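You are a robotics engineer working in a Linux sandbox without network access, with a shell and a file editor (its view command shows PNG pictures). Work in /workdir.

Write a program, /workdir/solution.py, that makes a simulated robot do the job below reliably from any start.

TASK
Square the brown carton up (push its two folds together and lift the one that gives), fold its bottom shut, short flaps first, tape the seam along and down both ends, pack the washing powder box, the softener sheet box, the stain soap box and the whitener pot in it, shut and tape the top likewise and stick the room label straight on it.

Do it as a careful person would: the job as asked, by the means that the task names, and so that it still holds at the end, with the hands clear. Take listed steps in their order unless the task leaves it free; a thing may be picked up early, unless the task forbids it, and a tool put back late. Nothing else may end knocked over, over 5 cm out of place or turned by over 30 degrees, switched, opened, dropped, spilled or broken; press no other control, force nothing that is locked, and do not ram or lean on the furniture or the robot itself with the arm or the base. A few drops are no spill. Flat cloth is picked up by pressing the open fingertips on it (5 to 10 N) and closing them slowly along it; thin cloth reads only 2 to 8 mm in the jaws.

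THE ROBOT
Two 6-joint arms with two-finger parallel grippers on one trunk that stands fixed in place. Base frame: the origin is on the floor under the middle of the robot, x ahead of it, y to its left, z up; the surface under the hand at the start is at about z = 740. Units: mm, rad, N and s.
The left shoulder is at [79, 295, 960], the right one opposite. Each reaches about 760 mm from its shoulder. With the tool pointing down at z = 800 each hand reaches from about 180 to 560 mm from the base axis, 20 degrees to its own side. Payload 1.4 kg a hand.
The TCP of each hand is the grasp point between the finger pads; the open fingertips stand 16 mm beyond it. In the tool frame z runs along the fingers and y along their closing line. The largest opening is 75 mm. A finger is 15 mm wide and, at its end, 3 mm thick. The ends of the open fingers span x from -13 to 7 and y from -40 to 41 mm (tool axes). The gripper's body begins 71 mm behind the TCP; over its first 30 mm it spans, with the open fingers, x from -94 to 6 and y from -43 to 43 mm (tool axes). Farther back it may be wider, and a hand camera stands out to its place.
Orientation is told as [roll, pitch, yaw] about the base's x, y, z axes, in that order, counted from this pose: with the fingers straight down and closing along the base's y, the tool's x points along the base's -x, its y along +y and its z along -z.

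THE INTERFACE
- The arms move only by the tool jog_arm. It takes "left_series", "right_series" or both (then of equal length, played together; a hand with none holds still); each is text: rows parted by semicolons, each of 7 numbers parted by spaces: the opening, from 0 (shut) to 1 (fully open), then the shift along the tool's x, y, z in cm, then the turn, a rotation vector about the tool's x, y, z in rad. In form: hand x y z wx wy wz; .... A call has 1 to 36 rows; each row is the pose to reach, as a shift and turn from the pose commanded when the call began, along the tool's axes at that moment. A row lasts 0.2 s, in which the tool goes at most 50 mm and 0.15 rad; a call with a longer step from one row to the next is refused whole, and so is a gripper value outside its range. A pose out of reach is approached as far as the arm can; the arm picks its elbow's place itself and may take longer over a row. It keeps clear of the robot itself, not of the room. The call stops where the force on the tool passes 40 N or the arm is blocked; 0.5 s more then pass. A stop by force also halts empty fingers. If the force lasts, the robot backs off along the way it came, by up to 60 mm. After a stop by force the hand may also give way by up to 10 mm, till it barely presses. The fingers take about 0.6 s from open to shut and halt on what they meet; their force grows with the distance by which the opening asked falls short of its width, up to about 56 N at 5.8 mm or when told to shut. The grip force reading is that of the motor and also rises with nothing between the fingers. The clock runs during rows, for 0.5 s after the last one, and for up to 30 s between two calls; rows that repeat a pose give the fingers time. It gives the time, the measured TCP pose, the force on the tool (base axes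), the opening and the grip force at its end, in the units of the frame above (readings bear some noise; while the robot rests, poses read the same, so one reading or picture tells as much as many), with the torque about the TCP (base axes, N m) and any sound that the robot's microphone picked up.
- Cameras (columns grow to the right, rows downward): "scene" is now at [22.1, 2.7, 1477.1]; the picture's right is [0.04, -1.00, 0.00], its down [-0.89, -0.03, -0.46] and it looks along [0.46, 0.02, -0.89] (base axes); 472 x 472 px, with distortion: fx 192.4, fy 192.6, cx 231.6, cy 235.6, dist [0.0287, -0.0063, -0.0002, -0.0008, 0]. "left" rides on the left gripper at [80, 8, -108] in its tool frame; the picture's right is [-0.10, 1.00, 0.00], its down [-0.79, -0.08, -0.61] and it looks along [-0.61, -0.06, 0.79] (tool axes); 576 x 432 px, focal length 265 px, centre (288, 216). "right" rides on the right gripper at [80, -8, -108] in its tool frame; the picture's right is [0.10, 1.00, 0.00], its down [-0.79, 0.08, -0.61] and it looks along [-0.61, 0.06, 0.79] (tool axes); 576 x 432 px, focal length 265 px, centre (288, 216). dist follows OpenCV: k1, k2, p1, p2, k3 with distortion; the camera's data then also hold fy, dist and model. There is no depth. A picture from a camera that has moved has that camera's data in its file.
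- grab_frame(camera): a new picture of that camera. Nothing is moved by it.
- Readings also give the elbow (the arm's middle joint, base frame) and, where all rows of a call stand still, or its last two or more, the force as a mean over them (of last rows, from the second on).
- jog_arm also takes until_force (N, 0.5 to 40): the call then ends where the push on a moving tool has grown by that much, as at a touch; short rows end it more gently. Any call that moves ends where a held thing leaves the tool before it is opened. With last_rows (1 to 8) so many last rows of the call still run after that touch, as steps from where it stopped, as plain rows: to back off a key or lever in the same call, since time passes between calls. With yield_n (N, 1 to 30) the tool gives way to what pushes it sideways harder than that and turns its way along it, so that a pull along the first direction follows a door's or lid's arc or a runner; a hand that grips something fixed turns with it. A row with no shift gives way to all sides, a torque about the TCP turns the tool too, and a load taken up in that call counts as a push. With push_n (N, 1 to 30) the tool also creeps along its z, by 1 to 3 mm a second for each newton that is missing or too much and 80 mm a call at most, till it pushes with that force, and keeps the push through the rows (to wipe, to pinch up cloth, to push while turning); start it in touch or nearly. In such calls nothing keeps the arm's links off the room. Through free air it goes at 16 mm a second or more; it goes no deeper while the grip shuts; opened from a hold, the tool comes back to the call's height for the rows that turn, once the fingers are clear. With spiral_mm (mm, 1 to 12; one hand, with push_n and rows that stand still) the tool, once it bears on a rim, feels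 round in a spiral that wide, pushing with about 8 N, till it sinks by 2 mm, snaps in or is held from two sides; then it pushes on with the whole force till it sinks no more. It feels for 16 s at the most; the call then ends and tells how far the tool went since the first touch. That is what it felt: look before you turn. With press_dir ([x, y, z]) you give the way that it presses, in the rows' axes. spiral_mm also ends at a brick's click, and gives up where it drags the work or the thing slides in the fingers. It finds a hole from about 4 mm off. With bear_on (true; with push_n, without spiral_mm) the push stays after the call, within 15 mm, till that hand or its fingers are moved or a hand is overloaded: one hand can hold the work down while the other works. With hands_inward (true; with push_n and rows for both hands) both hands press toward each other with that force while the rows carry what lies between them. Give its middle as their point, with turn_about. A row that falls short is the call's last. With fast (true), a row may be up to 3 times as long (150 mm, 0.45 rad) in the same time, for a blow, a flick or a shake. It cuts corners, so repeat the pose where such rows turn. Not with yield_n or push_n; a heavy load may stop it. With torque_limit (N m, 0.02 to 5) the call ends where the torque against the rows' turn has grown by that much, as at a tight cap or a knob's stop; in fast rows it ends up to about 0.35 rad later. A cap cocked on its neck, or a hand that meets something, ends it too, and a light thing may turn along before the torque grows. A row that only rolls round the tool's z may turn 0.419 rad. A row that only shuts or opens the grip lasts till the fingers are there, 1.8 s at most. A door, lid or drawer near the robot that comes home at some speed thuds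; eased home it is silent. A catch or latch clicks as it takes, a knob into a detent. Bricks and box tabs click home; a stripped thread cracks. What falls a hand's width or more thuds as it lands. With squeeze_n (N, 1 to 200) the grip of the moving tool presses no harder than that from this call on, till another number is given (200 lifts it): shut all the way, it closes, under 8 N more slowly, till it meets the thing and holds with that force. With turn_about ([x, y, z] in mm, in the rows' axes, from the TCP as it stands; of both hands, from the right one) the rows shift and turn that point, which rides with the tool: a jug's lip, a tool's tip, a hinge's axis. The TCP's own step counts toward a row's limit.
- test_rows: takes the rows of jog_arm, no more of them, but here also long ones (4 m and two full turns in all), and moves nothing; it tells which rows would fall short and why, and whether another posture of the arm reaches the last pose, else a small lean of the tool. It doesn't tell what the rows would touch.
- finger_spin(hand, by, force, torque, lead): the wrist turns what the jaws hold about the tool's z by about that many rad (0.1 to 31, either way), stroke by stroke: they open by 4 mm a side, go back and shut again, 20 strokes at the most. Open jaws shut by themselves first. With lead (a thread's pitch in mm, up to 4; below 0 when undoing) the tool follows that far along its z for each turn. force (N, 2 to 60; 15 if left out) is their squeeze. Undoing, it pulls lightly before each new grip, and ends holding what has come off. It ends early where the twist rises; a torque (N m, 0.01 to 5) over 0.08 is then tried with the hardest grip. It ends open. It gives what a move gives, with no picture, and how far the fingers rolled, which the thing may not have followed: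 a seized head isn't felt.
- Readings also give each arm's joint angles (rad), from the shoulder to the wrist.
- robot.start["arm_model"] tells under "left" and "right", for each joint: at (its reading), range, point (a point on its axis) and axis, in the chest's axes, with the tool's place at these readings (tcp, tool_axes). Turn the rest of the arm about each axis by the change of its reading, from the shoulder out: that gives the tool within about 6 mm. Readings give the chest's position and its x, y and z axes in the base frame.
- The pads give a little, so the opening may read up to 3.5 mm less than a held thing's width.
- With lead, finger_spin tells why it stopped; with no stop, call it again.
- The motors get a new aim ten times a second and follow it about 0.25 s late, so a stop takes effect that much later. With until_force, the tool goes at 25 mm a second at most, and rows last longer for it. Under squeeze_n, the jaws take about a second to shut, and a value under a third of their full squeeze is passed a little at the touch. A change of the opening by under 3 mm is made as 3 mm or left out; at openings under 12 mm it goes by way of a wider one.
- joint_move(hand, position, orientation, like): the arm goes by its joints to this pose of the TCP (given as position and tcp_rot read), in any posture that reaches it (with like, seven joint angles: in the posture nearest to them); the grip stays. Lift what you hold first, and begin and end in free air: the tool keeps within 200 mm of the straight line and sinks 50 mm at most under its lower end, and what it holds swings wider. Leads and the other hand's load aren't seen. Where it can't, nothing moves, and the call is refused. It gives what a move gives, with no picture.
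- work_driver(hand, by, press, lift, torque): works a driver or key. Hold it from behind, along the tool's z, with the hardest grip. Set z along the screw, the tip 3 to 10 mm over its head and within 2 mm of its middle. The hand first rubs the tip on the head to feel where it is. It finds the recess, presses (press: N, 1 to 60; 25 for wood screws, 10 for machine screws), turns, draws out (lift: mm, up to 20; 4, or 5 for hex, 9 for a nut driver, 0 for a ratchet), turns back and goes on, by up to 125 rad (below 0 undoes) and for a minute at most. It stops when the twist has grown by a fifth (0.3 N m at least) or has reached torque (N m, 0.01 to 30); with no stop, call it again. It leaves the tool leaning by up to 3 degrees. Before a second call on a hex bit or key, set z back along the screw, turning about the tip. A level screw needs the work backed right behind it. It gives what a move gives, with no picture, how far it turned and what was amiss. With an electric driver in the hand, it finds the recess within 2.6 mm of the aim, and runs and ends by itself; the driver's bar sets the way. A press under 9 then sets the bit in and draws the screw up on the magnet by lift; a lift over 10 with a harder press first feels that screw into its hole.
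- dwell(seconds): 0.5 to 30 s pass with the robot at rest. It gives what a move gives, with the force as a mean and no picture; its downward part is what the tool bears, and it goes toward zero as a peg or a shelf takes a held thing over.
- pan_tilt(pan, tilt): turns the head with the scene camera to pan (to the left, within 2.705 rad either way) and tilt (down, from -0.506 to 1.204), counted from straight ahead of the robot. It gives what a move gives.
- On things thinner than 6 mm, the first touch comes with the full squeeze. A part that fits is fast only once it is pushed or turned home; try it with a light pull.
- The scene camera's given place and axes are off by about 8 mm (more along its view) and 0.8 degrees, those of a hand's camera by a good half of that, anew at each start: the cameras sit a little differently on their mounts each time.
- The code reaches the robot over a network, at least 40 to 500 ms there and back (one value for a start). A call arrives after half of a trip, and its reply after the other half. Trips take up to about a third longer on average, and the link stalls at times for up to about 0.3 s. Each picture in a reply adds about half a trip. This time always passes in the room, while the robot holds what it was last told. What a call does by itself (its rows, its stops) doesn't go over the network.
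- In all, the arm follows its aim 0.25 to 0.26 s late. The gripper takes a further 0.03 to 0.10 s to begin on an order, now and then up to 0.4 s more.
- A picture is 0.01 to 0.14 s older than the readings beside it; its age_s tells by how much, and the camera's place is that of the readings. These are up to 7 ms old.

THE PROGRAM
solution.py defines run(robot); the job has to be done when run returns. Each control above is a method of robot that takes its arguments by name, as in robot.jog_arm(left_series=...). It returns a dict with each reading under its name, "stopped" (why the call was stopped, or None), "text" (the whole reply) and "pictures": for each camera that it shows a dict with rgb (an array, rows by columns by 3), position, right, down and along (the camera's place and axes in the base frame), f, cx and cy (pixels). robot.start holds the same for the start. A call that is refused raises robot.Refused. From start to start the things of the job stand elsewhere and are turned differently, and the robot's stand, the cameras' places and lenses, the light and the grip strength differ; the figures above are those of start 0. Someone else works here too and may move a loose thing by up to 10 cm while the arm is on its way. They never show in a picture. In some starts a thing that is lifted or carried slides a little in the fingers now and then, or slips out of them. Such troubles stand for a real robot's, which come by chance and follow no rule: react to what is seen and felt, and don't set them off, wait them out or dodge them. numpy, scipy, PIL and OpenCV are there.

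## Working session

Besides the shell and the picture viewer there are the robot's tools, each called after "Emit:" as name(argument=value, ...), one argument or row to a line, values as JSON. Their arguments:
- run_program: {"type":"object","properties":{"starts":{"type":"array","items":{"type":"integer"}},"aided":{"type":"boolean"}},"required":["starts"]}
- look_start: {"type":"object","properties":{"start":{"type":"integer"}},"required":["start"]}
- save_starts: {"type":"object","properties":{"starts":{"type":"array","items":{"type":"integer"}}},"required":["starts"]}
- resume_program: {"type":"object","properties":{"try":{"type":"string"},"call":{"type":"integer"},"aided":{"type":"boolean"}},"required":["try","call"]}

Start 0 reads:
clock: 0.0
left_position: [322.5, 227.3, 993.4]
left_tcp_rot: [-0.005, 0.0, -0.009]
left_wrist_force: [-0.5, 0.8, 0.1]
left_torque: [-0.01, 0.0, -0.01]
left_grip_width: 74.9
left_grasp_force: 0.0
left_joint angles: [0.232, 0.164, 0.0, 1.595, 1.381, 1.566, 0.223]
left_elbow: [121.2, 286.1, 1220.0]
right_position: [268.5, -33.4, 955.5]
right_tcp_rot: [0.012, 0.003, 0.017]
right_wrist_force: [-0.3, 0.1, -0.4]
right_torque: [0.03, 0.05, 0.0]
right_grip_width: 74.9
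right_grasp_force: 0.1
right_joint angles: [0.808, 0.365, 0.0, 1.489, 1.281, 1.559, 0.791]
right_elbow: [138.9, -217.2, 1207.1]
chest position: [-0.0, -0.1, 960.1]
chest axes: [[1.0, 0.0, 0.0], [0.0, 1.0, 0.0], [0.0, 0.0, 1.0]]
head pan, tilt: [0.038, 1.096]
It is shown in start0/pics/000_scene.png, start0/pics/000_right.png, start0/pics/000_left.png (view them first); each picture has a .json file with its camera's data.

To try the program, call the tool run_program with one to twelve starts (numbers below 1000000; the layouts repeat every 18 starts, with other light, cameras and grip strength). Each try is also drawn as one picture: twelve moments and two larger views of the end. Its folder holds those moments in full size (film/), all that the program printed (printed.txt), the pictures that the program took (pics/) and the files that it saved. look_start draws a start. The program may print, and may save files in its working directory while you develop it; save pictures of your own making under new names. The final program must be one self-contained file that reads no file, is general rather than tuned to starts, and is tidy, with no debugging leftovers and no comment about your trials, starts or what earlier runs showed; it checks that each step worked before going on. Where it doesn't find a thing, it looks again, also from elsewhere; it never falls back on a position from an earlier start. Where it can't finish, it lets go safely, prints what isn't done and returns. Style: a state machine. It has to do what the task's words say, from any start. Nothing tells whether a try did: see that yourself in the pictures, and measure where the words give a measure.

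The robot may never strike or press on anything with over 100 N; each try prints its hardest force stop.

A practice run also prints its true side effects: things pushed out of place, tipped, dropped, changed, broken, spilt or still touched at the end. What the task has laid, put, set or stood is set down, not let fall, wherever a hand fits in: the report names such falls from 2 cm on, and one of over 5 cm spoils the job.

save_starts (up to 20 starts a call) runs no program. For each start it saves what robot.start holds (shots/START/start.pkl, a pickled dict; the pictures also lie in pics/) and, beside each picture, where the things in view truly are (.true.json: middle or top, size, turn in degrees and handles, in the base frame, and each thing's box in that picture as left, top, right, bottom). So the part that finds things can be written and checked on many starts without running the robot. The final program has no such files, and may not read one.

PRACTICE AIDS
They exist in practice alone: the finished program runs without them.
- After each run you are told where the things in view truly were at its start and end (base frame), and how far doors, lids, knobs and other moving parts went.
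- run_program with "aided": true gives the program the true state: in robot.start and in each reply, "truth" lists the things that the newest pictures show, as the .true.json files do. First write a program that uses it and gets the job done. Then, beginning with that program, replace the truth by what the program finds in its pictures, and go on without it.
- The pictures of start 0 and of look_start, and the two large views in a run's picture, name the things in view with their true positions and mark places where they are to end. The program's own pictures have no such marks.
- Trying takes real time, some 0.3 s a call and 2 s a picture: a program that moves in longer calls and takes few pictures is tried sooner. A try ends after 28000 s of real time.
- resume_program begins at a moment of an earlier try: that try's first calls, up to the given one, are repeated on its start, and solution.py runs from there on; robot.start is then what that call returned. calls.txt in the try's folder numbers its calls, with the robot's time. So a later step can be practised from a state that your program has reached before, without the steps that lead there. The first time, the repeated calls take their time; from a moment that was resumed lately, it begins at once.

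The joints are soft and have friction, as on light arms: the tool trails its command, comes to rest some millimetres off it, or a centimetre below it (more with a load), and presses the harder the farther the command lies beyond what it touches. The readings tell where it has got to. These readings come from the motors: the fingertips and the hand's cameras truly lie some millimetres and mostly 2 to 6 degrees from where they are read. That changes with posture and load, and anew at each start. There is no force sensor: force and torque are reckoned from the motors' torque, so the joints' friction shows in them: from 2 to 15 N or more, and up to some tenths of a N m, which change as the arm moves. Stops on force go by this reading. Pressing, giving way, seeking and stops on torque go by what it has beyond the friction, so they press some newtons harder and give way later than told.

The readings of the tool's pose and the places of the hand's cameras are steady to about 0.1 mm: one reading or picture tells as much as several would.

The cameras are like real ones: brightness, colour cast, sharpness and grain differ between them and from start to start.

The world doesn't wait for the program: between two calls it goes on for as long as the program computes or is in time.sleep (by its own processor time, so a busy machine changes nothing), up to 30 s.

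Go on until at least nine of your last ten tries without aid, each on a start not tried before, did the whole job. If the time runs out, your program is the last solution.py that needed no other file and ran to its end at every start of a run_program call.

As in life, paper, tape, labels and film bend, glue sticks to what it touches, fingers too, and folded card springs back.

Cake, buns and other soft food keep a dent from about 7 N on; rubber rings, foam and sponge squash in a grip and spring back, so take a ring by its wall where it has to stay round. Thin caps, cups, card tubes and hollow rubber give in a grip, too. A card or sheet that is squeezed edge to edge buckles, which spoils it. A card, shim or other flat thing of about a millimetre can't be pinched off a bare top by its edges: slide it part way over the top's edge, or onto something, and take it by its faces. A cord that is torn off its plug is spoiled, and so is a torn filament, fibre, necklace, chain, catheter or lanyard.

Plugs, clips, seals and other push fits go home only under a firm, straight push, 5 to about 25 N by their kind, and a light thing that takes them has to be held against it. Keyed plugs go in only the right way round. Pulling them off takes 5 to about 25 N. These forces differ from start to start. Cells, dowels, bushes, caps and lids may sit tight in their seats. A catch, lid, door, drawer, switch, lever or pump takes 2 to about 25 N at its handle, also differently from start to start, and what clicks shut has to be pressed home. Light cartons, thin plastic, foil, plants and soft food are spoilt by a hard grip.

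```bash
cd /workdir; ls -laR . | head -50; cat start0/pics/*.json
```

```text
.:
total 16
drwxr-xr-x  4 agent agent 4096 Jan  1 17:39 .
drwxr-xr-x 22 root  root  4096 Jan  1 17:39 ..
drwxr-xr-x  2 agent agent 4096 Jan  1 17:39 pics
drwxr-xr-x  3 agent agent 4096 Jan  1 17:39 start0

./pics:
total 8
drwxr-xr-x 2 agent agent 4096 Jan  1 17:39 .
drwxr-xr-x 4 agent agent 4096 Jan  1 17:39 ..

./start0:
total 12
drwxr-xr-x 3 agent agent 4096 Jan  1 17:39 .
drwxr-xr-x 4 agent agent 4096 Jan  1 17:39 ..
drwxr-xr-x 2 agent agent 4096 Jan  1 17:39 pics

./start0/pics:
total 1056
drwxr-xr-x 2 agent agent   4096 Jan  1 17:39 .
drwxr-xr-x 3 agent agent   4096 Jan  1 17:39 ..
-rw-r--r-- 1 agent agent    197 Jan  1  1970 000_left.json
-rw-r--r-- 1 agent agent 356727 Jan  1  1970 000_left.png
-rw-r--r-- 1 agent agent    196 Jan  1  1970 000_right.json
-rw-r--r-- 1 agent agent 356767 Jan  1  1970 000_right.png
-rw-r--r-- 1 agent agent    273 Jan  1  1970 000_scene.json
-rw-r--r-- 1 agent agent 338413 Jan  1  1970 000_scene.png
{"position": [242.3, 236.1, 1101.2], "right": [0.1064, 0.9943, -0.006], "down": [0.7861, -0.0804, 0.6128], "along": [0.6089, -0.0699, -0.7902], "f": 264.8, "cx": 288.0, "cy": 216.0, "age_s": 0.015}{"position": [190.1, -43.8, 1064.5], "right": [-0.1148, 0.9933, 0.0119], "down": [0.7884, 0.0837, 0.6095], "along": [0.6044, 0.0794, -0.7927], "f": 264.8, "cx": 288.0, "cy": 216.0, "age_s": 0.023}{"position": [22.1, 2.7, 1477.1], "right": [0.0386, -0.9993, 0.0], "down": [-0.8886, -0.0344, -0.4575], "along": [0.4571, 0.0177, -0.8892], "f": 192.4, "cx": 231.6, "cy": 235.6, "fy": 192.6, "dist": [0.0287, -0.0063, -0.0002, -0.0008, 0], "model": "radial", "age_s": 0.039}
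```

View /workdir/start0/pics/000_scene.png

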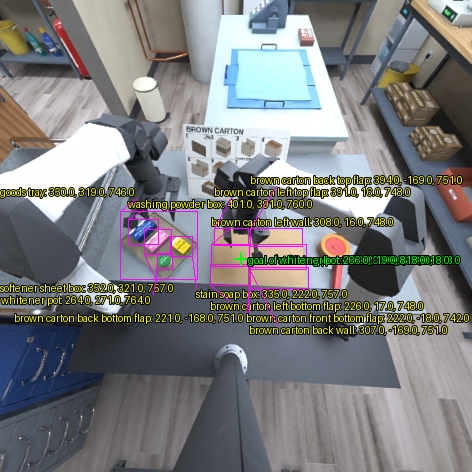

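View /workdir/start0/pics/000_right.png

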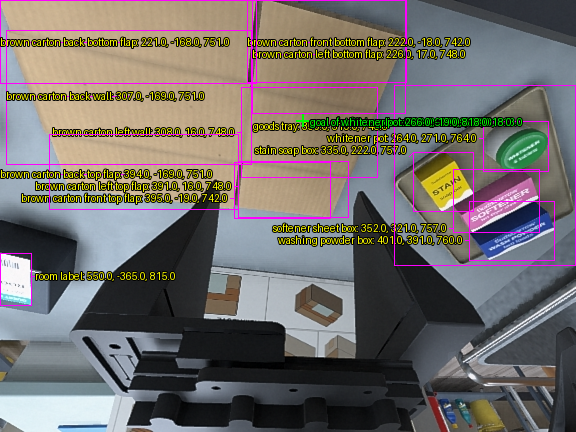

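View /workdir/start0/pics/000_left.png

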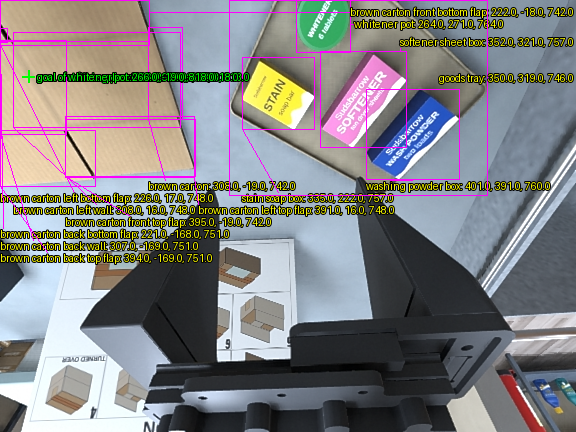

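Emit:
save_starts(
  starts=[0,1,2,3,4,5,6,7,8,9,10,11,12,13,14,15,16,17],
)

```text
shots/0: start.pkl, pics/000_scene.true.json, pics/000_right.true.json, pics/000_left.true.json
shots/1: start.pkl, pics/000_scene.true.json, pics/000_right.true.json, pics/000_left.true.json
shots/2: start.pkl, pics/000_scene.true.json, pics/000_right.true.json, pics/000_left.true.json
shots/3: start.pkl, pics/000_scene.true.json, pics/000_right.true.json, pics/000_left.true.json
shots/4: start.pkl, pics/000_scene.true.json, pics/000_right.true.json, pics/000_left.true.json
shots/5: start.pkl, pics/000_scene.true.json, pics/000_right.true.json, pics/000_left.true.json
shots/6: start.pkl, pics/000_scene.true.json, pics/000_right.true.json, pics/000_left.true.json
shots/7: start.pkl, pics/000_scene.true.json, pics/000_right.true.json, pics/000_left.true.json
shots/8: start.pkl, pics/000_scene.true.json, pics/000_right.true.json, pics/000_left.true.json
shots/9: start.pkl, pics/000_scene.true.json, pics/000_right.true.json, pics/000_left.true.json
shots/10: start.pkl, pics/000_scene.true.json, pics/000_right.true.json, pics/000_left.true.json
shots/11: start.pkl, pics/000_scene.true.json, pics/000_right.true.json, pics/000_left.true.json
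shots/12: start.pkl, pics/000_scene.true.json, pics/000_right.true.json, pics/000_left.true.json
shots/13: start.pkl, pics/000_scene.true.json, pics/000_right.true.json, pics/000_left.true.json
shots/14: start.pkl, pics/000_scene.true.json, pics/000_right.true.json, pics/000_left.true.json
shots/15: start.pkl, pics/000_scene.true.json, pics/000_right.true.json, pics/000_left.true.json
shots/16: start.pkl, pics/000_scene.true.json, pics/000_right.true.json, pics/000_left.true.json
shots/17: start.pkl, pics/000_scene.true.json, pics/000_right.true.json, pics/000_left.true.json
```

```bash
cd /workdir; nproc; free -g; python3 --version; python3 -c "import cv2, numpy, scipy; print(cv2.__version__, numpy.__version__, scipy.__version__)"; pip list 2>/dev/null | head -80
```

```text
2
               total        used        free      shared  buff/cache   available
Mem:               3           0           3           0           0           3
Swap:              0           0           0
Python 3.13.15
4.12.0 2.3.5 1.16.1
```

```bash
cd /workdir; ls -la shots/0 shots/0/pics; cat shots/0/pics/000_scene.true.json; echo; python3 -c "
import pickle
s=pickle.load(open('shots/0/start.pkl','rb'))
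for k,v in s.items():
    if k=='pictures':
        for c,p in v.items(): print(c,{a:(b if a!='rgb' else b.shape) for a,b in p.items()})
    else: print(k,repr(v))
"
```

```text
shots/0:
total 2128
drwxr-xr-x  3 agent agent    4096 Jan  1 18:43 .
drwxr-xr-x 20 agent agent    4096 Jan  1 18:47 ..
drwxr-xr-x  2 agent agent    4096 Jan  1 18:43 pics
-rw-r--r--  1 agent agent 2166160 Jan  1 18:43 start.pkl

shots/0/pics:
total 1024
drwxr-xr-x 2 agent agent   4096 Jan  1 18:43 .
drwxr-xr-x 3 agent agent   4096 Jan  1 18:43 ..
-rw-r--r-- 1 agent agent    197 Jan  1  1970 000_left.json
-rw-r--r-- 1 agent agent 342731 Jan  1  1970 000_left.png
-rw-r--r-- 1 agent agent   3235 Jan  1  1970 000_left.true.json
-rw-r--r-- 1 agent agent    196 Jan  1  1970 000_right.json
-rw-r--r-- 1 agent agent 342145 Jan  1  1970 000_right.png
-rw-r--r-- 1 agent agent   3252 Jan  1  1970 000_right.true.json
-rw-r--r-- 1 agent agent    273 Jan  1  1970 000_scene.json
-rw-r--r-- 1 agent agent 327193 Jan  1  1970 000_scene.png
-rw-r--r-- 1 agent agent   3213 Jan  1  1970 000_scene.true.json
{"time_s": 0.0, "things": [{"name": "brown carton", "centre": [308.0, -19.0, 742.0], "size": [220.0, 96.0, 4.0], "yaw": -90.0, "tilt": 0, "foot_top_z": [740.0, 743.0]}, {"name": "washing powder box", "centre": [401.0, 391.0, 760.0], "size": [100.0, 52.0, 32.0], "yaw": 145.0, "tilt": 0, "foot_top_z": [744.0, 776.0], "box": [128, 219, 158, 244]}, {"name": "brown carton inside", "top": [266.0, -19.0, 818.0], "size": [208.0, 138.0], "yaw": -90.0}, {"name": "softener sheet box", "centre": [352.0, 321.0, 757.0], "size": [95.0, 50.0, 26.0], "yaw": 145.0, "tilt": 0, "foot_top_z": [744.0, 770.0], "box": [144, 229, 171, 254]}, {"name": "stain soap box", "centre": [335.0, 222.0, 757.0], "size": [46.0, 72.0, 26.0], "yaw": 145.0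, "tilt": 0, "foot_top_z": [744.0, 770.0], "box": [170, 236, 192, 256]}, {"name": "whitener pot", "centre": [264.0, 271.0, 764.0], "size": [51.0, 51.0, 40.0], "yaw": 145.0, "tilt": 0, "foot_top_z": [744.0, 784.0], "box": [157, 253, 172, 269]}, {"name": "room label", "centre": [550.0, -365.0, 815.0], "size": [76.0, 114.0, 0.0], "yaw": -108.0, "tilt": 0, "foot_top_z": [814.0, 816.0]}, {"name": "brown carton left bottom flap", "centre": [226.0, 17.0, 748.0], "handles": [[196.0, -7.0, 749.0]], "moves": "turns", "axis": [-0.01, -1.0, 0.03], "pivot": [264.0, 16.0, 748.0], "now": 0.0, "shut_open": [90.0, 0.0], "box": [210, 264, 248, 285]}, {"name": "brown carton left wall", "centre": [308.0, 16.0, 748.0], "moves": "turns", "axis": [-1.0, 0.01, 0.0], "pivot": [308.0, -59.0, 749.0], "now": 2.0, "shut_open": [90.0, 0.0], "box": [211, 244, 249, 266]}, {"name": "brown carton front bottom flap", "centre": [222.0, -18.0, 742.0], "handles": [[192.0, 17.0, 742.0]], "moves": "turns", "axis": [0.01, 1.0, 0.0], "pivot": [260.0, -19.0, 742.0], "now": 0.0, "shut_open": [90.0, 0.0], "box": [248, 267, 250, 285]}, {"name": "brown carton left top flap", "centre": [391.0, 16.0, 748.0], "handles": [[421.0, 16.0, 748.0]], "moves": "turns", "axis": [0.01, 1.0, -0.03], "pivot": [353.0, 16.0, 748.0], "now": 0.0, "shut_open": [90.0, 0.0], "box": [214, 228, 248, 245]}, {"name": "brown carton front top flap", "centre": [395.0, -19.0, 742.0], "handles": [[424.0, -20.0, 742.0]], "moves": "turns", "axis": [-0.01, -1.0, 0.0], "pivot": [356.0, -19.0, 742.0], "now": 0.0, "shut_open": [90.0, 0.0]}, {"name": "brown carton back bottom flap", "centre": [221.0, -168.0, 751.0], "handles": [[191.0, -204.0, 751.0]], "moves": "turns", "axis": [-0.01, -1.0, 0.0], "pivot": [259.0, -169.0, 751.0], "now": 0.0, "shut_open":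 [90.0, 0.0], "box": [250, 267, 308, 288]}, {"name": "brown carton back wall", "centre": [307.0, -169.0, 751.0], "moves": "turns", "axis": [-1.0, 0.01, 0.0], "pivot": [307.0, -279.0, 749.0], "now": 178.0, "shut_open": [90.0, 0.0], "box": [249, 244, 306, 269]}, {"name": "goods tray", "centre": [350.0, 319.0, 746.0], "size": [190.0, 270.0, 12.0], "yaw": 145.0, "tilt": 0, "foot_top_z": [740.0, 752.0], "box": [120, 211, 197, 279]}, {"name": "brown carton back top flap", "centre": [394.0, -169.0, 751.0], "handles": [[423.0, -169.0, 751.0]], "moves": "turns", "axis": [0.01, 1.0, 0.0], "pivot": [355.0, -169.0, 751.0], "now": 0.0, "shut_open": [90.0, 0.0], "box": [250, 228, 302, 246]}]}
stopped None
text 'clock: 0.0\nleft_position: [322.5, 227.3, 993.4]\nleft_tcp_rot: [-0.005, 0.0, -0.009]\nleft_wrist_force: [-0.5, 0.8, 0.1]\nleft_torque: [-0.01, 0.0, -0.01]\nleft_grip_width: 74.9\nleft_grasp_force: 0.0\nleft_joint angles: [0.232, 0.164, 0.0, 1.595, 1.381, 1.566, 0.223]\nleft_elbow: [121.2, 286.1, 1220.0]\nright_position: [268.5, -33.4, 955.5]\nright_tcp_rot: [0.012, 0.003, 0.017]\nright_wrist_force: [-0.3, 0.1, -0.4]\nright_torque: [0.03, 0.05, 0.0]\nright_grip_width: 74.9\nright_grasp_force: 0.1\nright_joint angles: [0.808, 0.365, 0.0, 1.489, 1.281, 1.559, 0.791]\nright_elbow: [138.9, -217.2, 1207.1]\nchest position: [-0.0, -0.1, 960.1]\nchest axes: [[1.0, 0.0, 0.0], [0.0, 1.0, 0.0], [0.0, 0.0, 1.0]]\nhead pan, tilt: [0.038, 1.096]'
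clock 0.0
left_position [322.5, 227.3, 993.4]
left_tcp_rot [-0.005, 0.0, -0.009]
left_wrist_force [-0.5, 0.8, 0.1]
left_torque [-0.01, 0.0, -0.01]
left_grip_width 74.9
left_grasp_force 0.0
left_joint angles [0.232, 0.164, 0.0, 1.595, 1.381, 1.566, 0.223]
left_elbow [121.2, 286.1, 1220.0]
right_position [268.5, -33.4, 955.5]
right_tcp_rot [0.012, 0.003, 0.017]
right_wrist_force [-0.3, 0.1, -0.4]
right_torque [0.03, 0.05, 0.0]
right_grip_width 74.9
right_grasp_force 0.1
right_joint angles [0.808, 0.365, 0.0, 1.489, 1.281, 1.559, 0.791]
right_elbow [138.9, -217.2, 1207.1]
chest position [-0.0, -0.1, 960.1]
chest axes [[1.0, 0.0, 0.0], [0.0, 1.0, 0.0], [0.0, 0.0, 1.0]]
head pan, tilt [0.038, 1.096]
scene {'position': array([  22.1,    2.7, 1477.1]), 'right': array([ 0.0386, -0.9993,  0.    ]), 'down': array([-0.8886, -0.0344, -0.4575]), 'along': array([ 0.4571,  0.0177, -0.8892]), 'f': 192.4, 'cx': 231.6, 'cy': 235.6, 'fy': 192.6, 'dist': array([ 0.0287, -0.0063, -0.0002, -0.0008,  0.    ]), 'model': 'radial', 'age_s': 0.039, 'rgb': (472, 472, 3)}
right {'position': array([ 190.1,  -43.8, 1064.5]), 'right': array([-0.1148,  0.9933,  0.0119]), 'down': array([0.7884, 0.0837, 0.6095]), 'along': array([ 0.6044,  0.0794, -0.7927]), 'f': 264.8, 'cx': 288.0, 'cy': 216.0, 'age_s': 0.023, 'rgb': (432, 576, 3)}
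left {'position': array([ 242.3,  236.1, 1101.2]), 'right': array([ 0.1064,  0.9943, -0.006 ]), 'down': array([ 0.7861, -0.0804,  0.6128]), 'along': array([ 0.6089, -0.0699, -0.7902]), 'f': 264.8, 'cx': 288.0, 'cy': 216.0, 'age_s': 0.015, 'rgb': (432, 576, 3)}
arm_model {'left': {'at': [0.23161, 0.16336, 0.0, 1.59523, 1.38143, 1.56591, 0.22323], 'range': [[-2.58309, 3.01942], [-1.53589, 2.05949], [0.0, 0.0], [0.03491, 3.05433], [-1.53589, 1.53589], [0.03491, 3.10669], [-2.05949, 2.05949]], 'point': [[60.0, 300.0, -40.9], [79.5, 295.4, 0.0], [79.5, 295.4, 0.0], [121.2, 285.5, 260.5], [366.4, 227.7, 273.7], [405.0, 218.7, 199.8], [366.6, 227.5, 164.4]], 'axis': [[0.0, 0.0, -1.0], [0.2295, 0.9733, 0.0], [0.0, 0.0, 0.0], [0.2295, 0.9733, 0.0], [0.2295, 0.9733, 0.0], [0.9733, -0.2295, 0.0017], [-0.0005, 0.0051, 1.0]], 'slides': [False, False, False, False, False, False, False], 'tcp': [322.6, 227.2, 33.4], 'tool_axes': [[-1.0, 0.0083, -0.0005], [0.0083, 1.0, -0.0051], [0.0005, -0.0051, -1.0]]}, 'right': {'at': [0.80861, 0.36495, 0.0, 1.48946, 1.2809, 1.5591, 0.79046], 'range': [[-2.58309, 3.01942], [-1.53589, 2.05949], [0.0, 0.0], [0.03491, 3.05433], [-1.53589, 1.53589], [0.03491, 3.10669], [-2.05949, 2.05949]], 'point': [[60.0, -300.0, -40.9], [73.8, -285.5, 0.0], [73.8, -285.5, 0.0], [138.8, -217.4, 246.6], [312.9, -35.1, 235.7], [340.5, -6.2, 161.9], [313.1, -34.3, 126.4]], 'axis': [[0.0, 0.0, 1.0], [-0.7233, 0.6905, 0.0], [0.0, 0.0, 0.0], [-0.7233, 0.6905, 0.0], [-0.7233, 0.6905, 0.0], [-0.6905, -0.7233, -0.0063], [-0.0041, 0.0126, -0.9999]], 'slides': [False, False, False, False, False, False, False], 'tcp': [268.5, -33.5, -4.5], 'tool_axes': [[-0.9998, -0.0182, 0.0039], [-0.0181, 0.9998, 0.0127], [-0.0041, 0.0126, -0.9999]]}}
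```

Emit:
look_start(
  start=1,
)

```text
clock: 0.0
left_position: [300.2, 551.2, 955.7]
left_tcp_rot: [0.014, -0.005, 0.012]
left_wrist_force: [-0.3, -0.3, -0.9]
left_torque: [0.02, 0.01, 0.02]
left_grip_width: 75.0
left_grasp_force: 0.1
left_joint angles: [-0.721, 0.405, 0.0, 1.431, 1.292, 1.578, -0.709]
left_elbow: [152.8, 382.2, 1202.9]
right_position: [323.6, -87.3, 954.5]
right_tcp_rot: [-0.012, -0.011, 0.017]
right_wrist_force: [-1.0, 0.2, 0.5]
right_torque: [0.04, -0.04, 0.02]
right_grip_width: 75.0
right_grasp_force: 0.0
right_joint angles: [0.614, 0.396, 0.0, 1.449, 1.295, 1.587, 0.597]
right_elbow: [160.0, -230.2, 1204.1]
chest position: [-0.2, 0.2, 960.3]
chest axes: [[1.0, 0.0, 0.0], [0.0, 1.0, 0.0], [0.0, 0.0, 1.0]]
head pan, tilt: [-0.065, 1.004]
pictures: runs/002_start1/pics/000_scene.png, runs/002_start1/pics/000_right.png, runs/002_start1/pics/000_left.png
```

View /workdir/runs/002_start1/pics/000_scene.png

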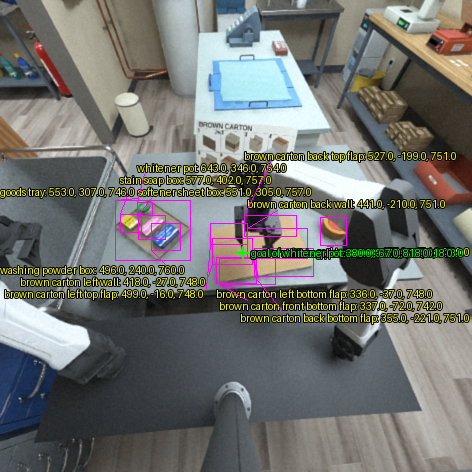

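```bash
cd /workdir; mkdir -p tmp; python3 -c "
import cv2,numpy as np
ims=[cv2.imread(f'shots/{i}/pics/000_scene.png')[90:340,40:440] for i in range(18)]
for k in range(2):
    g=np.vstack([np.hstack(ims[9*k+3*r:9*k+3*r+3]) for r in range(3)])
    cv2.imwrite(f'tmp/scenes{k}.png',cv2.resize(g,None,fx=1.5,fy=1.5,interpolation=cv2.INTER_CUBIC))
"
python3 -c "
import json
for i in range(18):
    t={}
    for c in ('scene','left','right'):
        for x in json.load(open(f'shots/{i}/pics/000_{c}.true.json'))['things']: t[x['name']]=x
    print('--',i)
    for n,x in t.items():
        if 'size' in x: print('  ',n,x.get('centre',x.get('top')),x['size'],x['yaw'],x.get('tilt'))
        elif 'wall' in n: print('  ',n,x['centre'],x['pivot'],x['now'])
"
```

```text
-- 0
   brown carton [308.0, -19.0, 742.0] [220.0, 96.0, 4.0] -90.0 0
   washing powder box [401.0, 391.0, 760.0] [100.0, 52.0, 32.0] 145.0 0
   brown carton inside [266.0, -19.0, 818.0] [208.0, 138.0] -90.0 None
   softener sheet box [352.0, 321.0, 757.0] [95.0, 50.0, 26.0] 145.0 0
   stain soap box [335.0, 222.0, 757.0] [46.0, 72.0, 26.0] 145.0 0
   whitener pot [264.0, 271.0, 764.0] [51.0, 51.0, 40.0] 145.0 0
   room label [550.0, -365.0, 815.0] [76.0, 114.0, 0.0] -108.0 0
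   brown carton left wall [308.0, 16.0, 748.0] [308.0, -59.0, 749.0] 2.0
   brown carton back wall [307.0, -169.0, 751.0] [307.0, -279.0, 749.0] 178.0
   goods tray [350.0, 319.0, 746.0] [190.0, 270.0, 12.0] 145.0 0
-- 1
   washing powder box [496.0, 240.0, 760.0] [100.0, 52.0, 32.0] -41.0 0
   brown carton inside [380.0, -67.0, 818.0] [208.0, 138.0] -83.0 None
   softener sheet box [551.0, 305.0, 757.0] [95.0, 50.0, 26.0] -41.0 0
   stain soap box [577.0, 402.0, 757.0] [46.0, 72.0, 26.0] -41.0 0
   whitener pot [643.0, 346.0, 764.0] [51.0, 51.0, 40.0] -41.0 0
   room label [680.0, -435.0, 815.0] [76.0, 114.0, 0.0] -94.0 0
   brown carton left wall [418.0, -27.0, 748.0] [427.0, -101.0, 749.0] 2.0
   brown carton back wall [441.0, -210.0, 751.0] [455.0, -319.0, 749.0] 178.0
   goods tray [553.0, 307.0, 746.0] [190.0, 270.0, 12.0] -41.0 0
   red tape gun [457.0, -474.0, 769.0] [307.0, 125.0, 58.0] 4.0 0
-- 2
   brown carton [336.0, -58.0, 742.0] [220.0, 96.0, 4.0] -65.0 0
   washing powder box [423.0, 281.0, 760.0] [100.0, 52.0, 32.0] 121.0 0
   brown carton inside [298.0, -75.0, 818.0] [208.0, 138.0] -65.0 None
   softener sheet box [350.0, 237.0, 757.0] [95.0, 50.0, 26.0] 121.0 0
   stain soap box [294.0, 154.0, 757.0] [46.0, 72.0, 26.0] 121.0 0
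   whitener pot [250.0, 227.0, 764.0] [51.0, 51.0, 40.0] 121.0 0
   room label [631.0, -426.0, 815.0] [76.0, 114.0, 0.0] -95.0 0
   brown carton left wall [321.0, -26.0, 748.0] [353.0, -94.0, 749.0] 2.0
   brown carton back wall [399.0, -194.0, 751.0] [445.0, -294.0, 749.0] 178.0
   goods tray [347.0, 236.0, 746.0] [190.0, 270.0, 12.0] 121.0 0
-- 3
   brown carton [377.0, -31.0, 742.0] [220.0, 96.0, 4.0] -86.0 0
   washing powder box [410.0, 239.0, 760.0] [100.0, 52.0, 32.0] 102.0 0
   brown carton inside [335.0, -33.0, 818.0] [208.0, 138.0] -86.0 None
   softener sheet box [327.0, 221.0, 757.0] [95.0, 50.0, 26.0] 102.0 0
   stain soap box [247.0, 159.0, 757.0] [46.0, 72.0, 26.0] 102.0 0
   whitener pot [229.0, 243.0, 764.0] [51.0, 51.0, 40.0] 102.0 0
   room label [620.0, -360.0, 815.0] [76.0, 114.0, 0.0] -88.0 0
   goods tray [324.0, 220.0, 746.0] [190.0, 270.0, 12.0] 102.0 0
   brown carton back wall [386.0, -180.0, 751.0] [393.0, -290.0, 749.0] 178.0
   brown carton left wall [375.0, 4.0, 748.0] [380.0, -71.0, 749.0] 2.0
-- 4
   brown carton [338.0, -48.0, 742.0] [220.0, 96.0, 4.0] -110.0 0
   washing powder box [328.0, 229.0, 760.0] [100.0, 52.0, 32.0] 9.0 0
   brown carton inside [299.0, -34.0, 818.0] [208.0, 138.0] -110.0 None
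   softener sheet box [315.0, 313.0, 757.0] [95.0, 50.0, 26.0] 9.0 0
   stain soap box [259.0, 397.0, 757.0] [46.0, 72.0, 26.0] 9.0 0
   whitener pot [344.0, 410.0, 764.0] [51.0, 51.0, 40.0] 9.0 0
   room label [580.0, -457.0, 815.0] [76.0, 114.0, 0.0] -79.0 0
   brown carton left wall [350.0, -15.0, 748.0] [325.0, -86.0, 749.0] 2.0
   brown carton back wall [287.0, -189.0, 751.0] [250.0, -293.0, 749.0] 178.0
   goods tray [315.0, 316.0, 746.0] [190.0, 270.0, 12.0] 9.0 0
-- 5
   brown carton [438.0, 42.0, 742.0] [220.0, 96.0, 4.0] -90.0 0
   washing powder box [526.0, 293.0, 760.0] [100.0, 52.0, 32.0] -87.0 0
   brown carton inside [396.0, 42.0, 818.0] [208.0, 138.0] -90.0 None
   softener sheet box [611.0, 298.0, 757.0] [95.0, 50.0, 26.0] -87.0 0
   stain soap box [699.0, 347.0, 757.0] [46.0, 72.0, 26.0] -87.0 0
   whitener pot [704.0, 261.0, 764.0] [51.0, 51.0, 40.0] -87.0 0
   room label [691.0, -411.0, 815.0] [76.0, 114.0, 0.0] -71.0 0
   brown carton back wall [437.0, -108.0, 751.0] [436.0, -218.0, 749.0] 178.0
   brown carton left wall [438.0, 77.0, 748.0] [438.0, 2.0, 749.0] 2.0
-- 6
   brown carton [427.0, 5.0, 742.0] [220.0, 96.0, 4.0] -79.0 0
   washing powder box [561.0, 439.0, 760.0] [100.0, 52.0, 32.0] 159.0 0
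   brown carton inside [386.0, -3.0, 818.0] [208.0, 138.0] -79.0 None
   softener sheet box [530.0, 360.0, 757.0] [95.0, 50.0, 26.0] 159.0 0
   stain soap box [537.0, 259.0, 757.0] [46.0, 72.0, 26.0] 159.0 0
   whitener pot [457.0, 290.0, 764.0] [51.0, 51.0, 40.0] 159.0 0
   room label [658.0, -393.0, 815.0] [76.0, 114.0, 0.0] -113.0 0
   brown carton back wall [457.0, -142.0, 751.0] [479.0, -249.0, 749.0] 178.0
   brown carton left wall [420.0, 40.0, 748.0] [435.0, -34.0, 749.0] 2.0
   red tape gun [399.0, -333.0, 769.0] [307.0, 125.0, 58.0] 8.0 0
-- 7
   brown carton [410.0, -59.0, 742.0] [220.0, 96.0, 4.0] -76.0 0
   washing powder box [344.0, 316.0, 760.0] [100.0, 52.0, 32.0] -125.0 0
   brown carton inside [369.0, -69.0, 818.0] [208.0, 138.0] -76.0 None
   softener sheet box [413.0, 267.0, 757.0] [95.0, 50.0, 26.0] -125.0 0
   stain soap box [512.0, 249.0, 757.0] [46.0, 72.0, 26.0] -125.0 0
   whitener pot [463.0, 179.0, 764.0] [51.0, 51.0, 40.0] -125.0 0
   room label [641.0, -505.0, 815.0] [76.0, 114.0, 0.0] -79.0 0
   brown carton left wall [402.0, -25.0, 748.0] [420.0, -97.0, 749.0] 2.0
   brown carton back wall [446.0, -204.0, 751.0] [472.0, -311.0, 749.0] 178.0
   goods tray [416.0, 265.0, 746.0] [190.0, 270.0, 12.0] -125.0 0
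-- 8
   brown carton [295.0, 4.0, 742.0] [220.0, 96.0, 4.0] -113.0 0
   washing powder box [421.0, 340.0, 760.0] [100.0, 52.0, 32.0] 116.0 0
   brown carton inside [256.0, 20.0, 818.0] [208.0, 138.0] -113.0 None
   softener sheet box [344.0, 303.0, 757.0] [95.0, 50.0, 26.0] 116.0 0
   stain soap box [281.0, 224.0, 757.0] [46.0, 72.0, 26.0] 116.0 0
   whitener pot [244.0, 301.0, 764.0] [51.0, 51.0, 40.0] 116.0 0
   room label [549.0, -405.0, 815.0] [76.0, 114.0, 0.0] -91.0 0
   goods tray [341.0, 301.0, 746.0] [190.0, 270.0, 12.0] 116.0 0
   brown carton back wall [236.0, -134.0, 751.0] [193.0, -235.0, 749.0] 178.0
   brown carton left wall [309.0, 36.0, 748.0] [280.0, -33.0, 749.0] 2.0
-- 9
   brown carton [299.0, 5.0, 742.0] [220.0, 96.0, 4.0] -90.0 0
   washing powder box [227.0, 293.0, 760.0] [100.0, 52.0, 32.0] -71.0 0
   brown carton inside [257.0, 5.0, 818.0] [208.0, 138.0] -90.0 None
   softener sheet box [307.0, 320.0, 757.0] [95.0, 50.0, 26.0] -71.0 0
   stain soap box [379.0, 390.0, 757.0] [46.0, 72.0, 26.0] -71.0 0
   whitener pot [407.0, 309.0, 764.0] [51.0, 51.0, 40.0] -71.0 0
   room label [519.0, -370.0, 815.0] [76.0, 114.0, 0.0] -90.0 0
   brown carton left wall [299.0, 40.0, 748.0] [299.0, -35.0, 749.0] 2.0
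   brown carton back wall [299.0, -145.0, 751.0] [299.0, -255.0, 749.0] 178.0
   goods tray [310.0, 321.0, 746.0] [190.0, 270.0, 12.0] -71.0 0
-- 10
   washing powder box [458.0, 327.0, 760.0] [100.0, 52.0, 32.0] -125.0 0
   brown carton inside [401.0, -102.0, 818.0] [208.0, 138.0] -70.0 None
   softener sheet box [528.0, 278.0, 757.0] [95.0, 50.0, 26.0] -125.0 0
   stain soap box [627.0, 260.0, 757.0] [46.0, 72.0, 26.0] -125.0 0
   whitener pot [577.0, 190.0, 764.0] [51.0, 51.0, 40.0] -125.0 0
   room label [722.0, -501.0, 815.0] [76.0, 114.0, 0.0] -92.0 0
   brown carton left wall [428.0, -55.0, 748.0] [454.0, -125.0, 749.0] 2.0
   brown carton back wall [493.0, -228.0, 751.0] [531.0, -331.0, 749.0] 178.0
   goods tray [530.0, 276.0, 746.0] [190.0, 270.0, 12.0] -125.0 0
-- 11
   brown carton [417.0, 17.0, 742.0] [220.0, 96.0, 4.0] -82.0 0
   washing powder box [493.0, 278.0, 760.0] [100.0, 52.0, 32.0] 6.0 0
   brown carton inside [376.0, 11.0, 818.0] [208.0, 138.0] -82.0 None
   softener sheet box [485.0, 363.0, 757.0] [95.0, 50.0, 26.0] 6.0 0
   stain soap box [433.0, 449.0, 757.0] [46.0, 72.0, 26.0] 6.0 0
   whitener pot [518.0, 457.0, 764.0] [51.0, 51.0, 40.0] 6.0 0
   room label [632.0, -403.0, 815.0] [76.0, 114.0, 0.0] -91.0 0
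   brown carton left wall [412.0, 52.0, 748.0] [423.0, -23.0, 749.0] 2.0
   brown carton back wall [439.0, -131.0, 751.0] [455.0, -240.0, 749.0] 178.0
   goods tray [484.0, 366.0, 746.0] [190.0, 270.0, 12.0] 6.0 0
-- 12
   brown carton [335.0, 14.0, 742.0] [220.0, 96.0, 4.0] -97.0 0
   washing powder box [558.0, 283.0, 760.0] [100.0, 52.0, 32.0] 77.0 0
   brown carton inside [293.0, 19.0, 818.0] [208.0, 138.0] -97.0 None
   softener sheet box [475.0, 302.0, 757.0] [95.0, 50.0, 26.0] 77.0 0
   stain soap box [377.0, 280.0, 757.0] [46.0, 72.0, 26.0] 77.0 0
   whitener pot [396.0, 364.0, 764.0] [51.0, 51.0, 40.0] 77.0 0
   room label [576.0, -403.0, 815.0] [76.0, 114.0, 0.0] -82.0 0
   brown carton back wall [316.0, -135.0, 751.0] [302.0, -244.0, 749.0] 178.0
   brown carton left wall [339.0, 48.0, 748.0] [330.0, -26.0, 749.0] 2.0
   red tape gun [341.0, -372.0, 769.0] [307.0, 125.0, 58.0] -3.0 0
-- 13
   brown carton [390.0, -6.0, 742.0] [220.0, 96.0, 4.0] -92.0 0
   washing powder box [384.0, 212.0, 760.0] [100.0, 52.0, 32.0] -20.0 0
   brown carton inside [348.0, -5.0, 818.0] [208.0, 138.0] -92.0 None
   softener sheet box [413.0, 292.0, 757.0] [95.0, 50.0, 26.0] -20.0 0
   stain soap box [404.0, 392.0, 757.0] [46.0, 72.0, 26.0] -20.0 0
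   whitener pot [485.0, 363.0, 764.0] [51.0, 51.0, 40.0] -20.0 0
   room label [628.0, -446.0, 815.0] [76.0, 114.0, 0.0] -79.0 0
   brown carton back wall [385.0, -156.0, 751.0] [381.0, -266.0, 749.0] 178.0
   brown carton left wall [392.0, 29.0, 748.0] [389.0, -46.0, 749.0] 2.0
   goods tray [414.0, 295.0, 746.0] [190.0, 270.0, 12.0] -20.0 0
-- 14
   brown carton [407.0, -31.0, 742.0] [220.0, 96.0, 4.0] -95.0 0
   washing powder box [547.0, 277.0, 760.0] [100.0, 52.0, 32.0] 100.0 0
   brown carton inside [365.0, -28.0, 818.0] [208.0, 138.0] -95.0 None
   softener sheet box [463.0, 263.0, 757.0] [95.0, 50.0, 26.0] 100.0 0
   stain soap box [381.0, 204.0, 757.0] [46.0, 72.0, 26.0] 100.0 0
   whitener pot [366.0, 289.0, 764.0] [51.0, 51.0, 40.0] 100.0 0
   room label [619.0, -370.0, 815.0] [76.0, 114.0, 0.0] -90.0 0
   goods tray [460.0, 262.0, 746.0] [190.0, 270.0, 12.0] 100.0 0
   brown carton back wall [393.0, -181.0, 751.0] [383.0, -290.0, 749.0] 178.0
   brown carton left wall [410.0, 4.0, 748.0] [403.0, -71.0, 749.0] 2.0
-- 15
   brown carton [435.0, -13.0, 742.0] [220.0, 96.0, 4.0] -88.0 0
   washing powder box [415.0, 300.0, 760.0] [100.0, 52.0, 32.0] -87.0 0
   brown carton inside [393.0, -14.0, 818.0] [208.0, 138.0] -88.0 None
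   softener sheet box [500.0, 305.0, 757.0] [95.0, 50.0, 26.0] -87.0 0
   stain soap box [588.0, 353.0, 757.0] [46.0, 72.0, 26.0] -87.0 0
   whitener pot [593.0, 267.0, 764.0] [51.0, 51.0, 40.0] -87.0 0
   room label [624.0, -381.0, 815.0] [76.0, 114.0, 0.0] -94.0 0
   brown carton left wall [434.0, 22.0, 748.0] [437.0, -52.0, 749.0] 2.0
   brown carton back wall [441.0, -162.0, 751.0] [446.0, -272.0, 749.0] 178.0
   goods tray [503.0, 305.0, 746.0] [190.0, 270.0, 12.0] -87.0 0
-- 16
   brown carton [456.0, -47.0, 742.0] [220.0, 96.0, 4.0] -105.0 0
   washing powder box [554.0, 195.0, 760.0] [100.0, 52.0, 32.0] 40.0 0
   brown carton inside [415.0, -36.0, 818.0] [208.0, 138.0] -105.0 None
   softener sheet box [499.0, 261.0, 757.0] [95.0, 50.0, 26.0] 40.0 0
   stain soap box [408.0, 303.0, 757.0] [46.0, 72.0, 26.0] 40.0 0
   whitener pot [474.0, 358.0, 764.0] [51.0, 51.0, 40.0] 40.0 0
   room label [721.0, -442.0, 815.0] [76.0, 114.0, 0.0] -113.0 0
   brown carton back wall [417.0, -192.0, 751.0] [388.0, -298.0, 749.0] 178.0
   brown carton left wall [465.0, -13.0, 748.0] [445.0, -86.0, 749.0] 2.0
   goods tray [497.0, 263.0, 746.0] [190.0, 270.0, 12.0] 40.0 0
-- 17
   brown carton [430.0, -36.0, 742.0] [220.0, 96.0, 4.0] -93.0 0
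   washing powder box [553.0, 327.0, 760.0] [100.0, 52.0, 32.0] 108.0 0
   brown carton inside [388.0, -34.0, 818.0] [208.0, 138.0] -93.0 None
   softener sheet box [472.0, 300.0, 757.0] [95.0, 50.0, 26.0] 108.0 0
   stain soap box [399.0, 230.0, 757.0] [46.0, 72.0, 26.0] 108.0 0
   whitener pot [372.0, 312.0, 764.0] [51.0, 51.0, 40.0] 108.0 0
   room label [691.0, -385.0, 815.0] [76.0, 114.0, 0.0] -106.0 0
   goods tray [469.0, 299.0, 746.0] [190.0, 270.0, 12.0] 108.0 0
   brown carton left wall [432.0, -1.0, 748.0] [428.0, -76.0, 749.0] 2.0
   brown carton back wall [423.0, -186.0, 751.0] [418.0, -296.0, 749.0] 178.0
```

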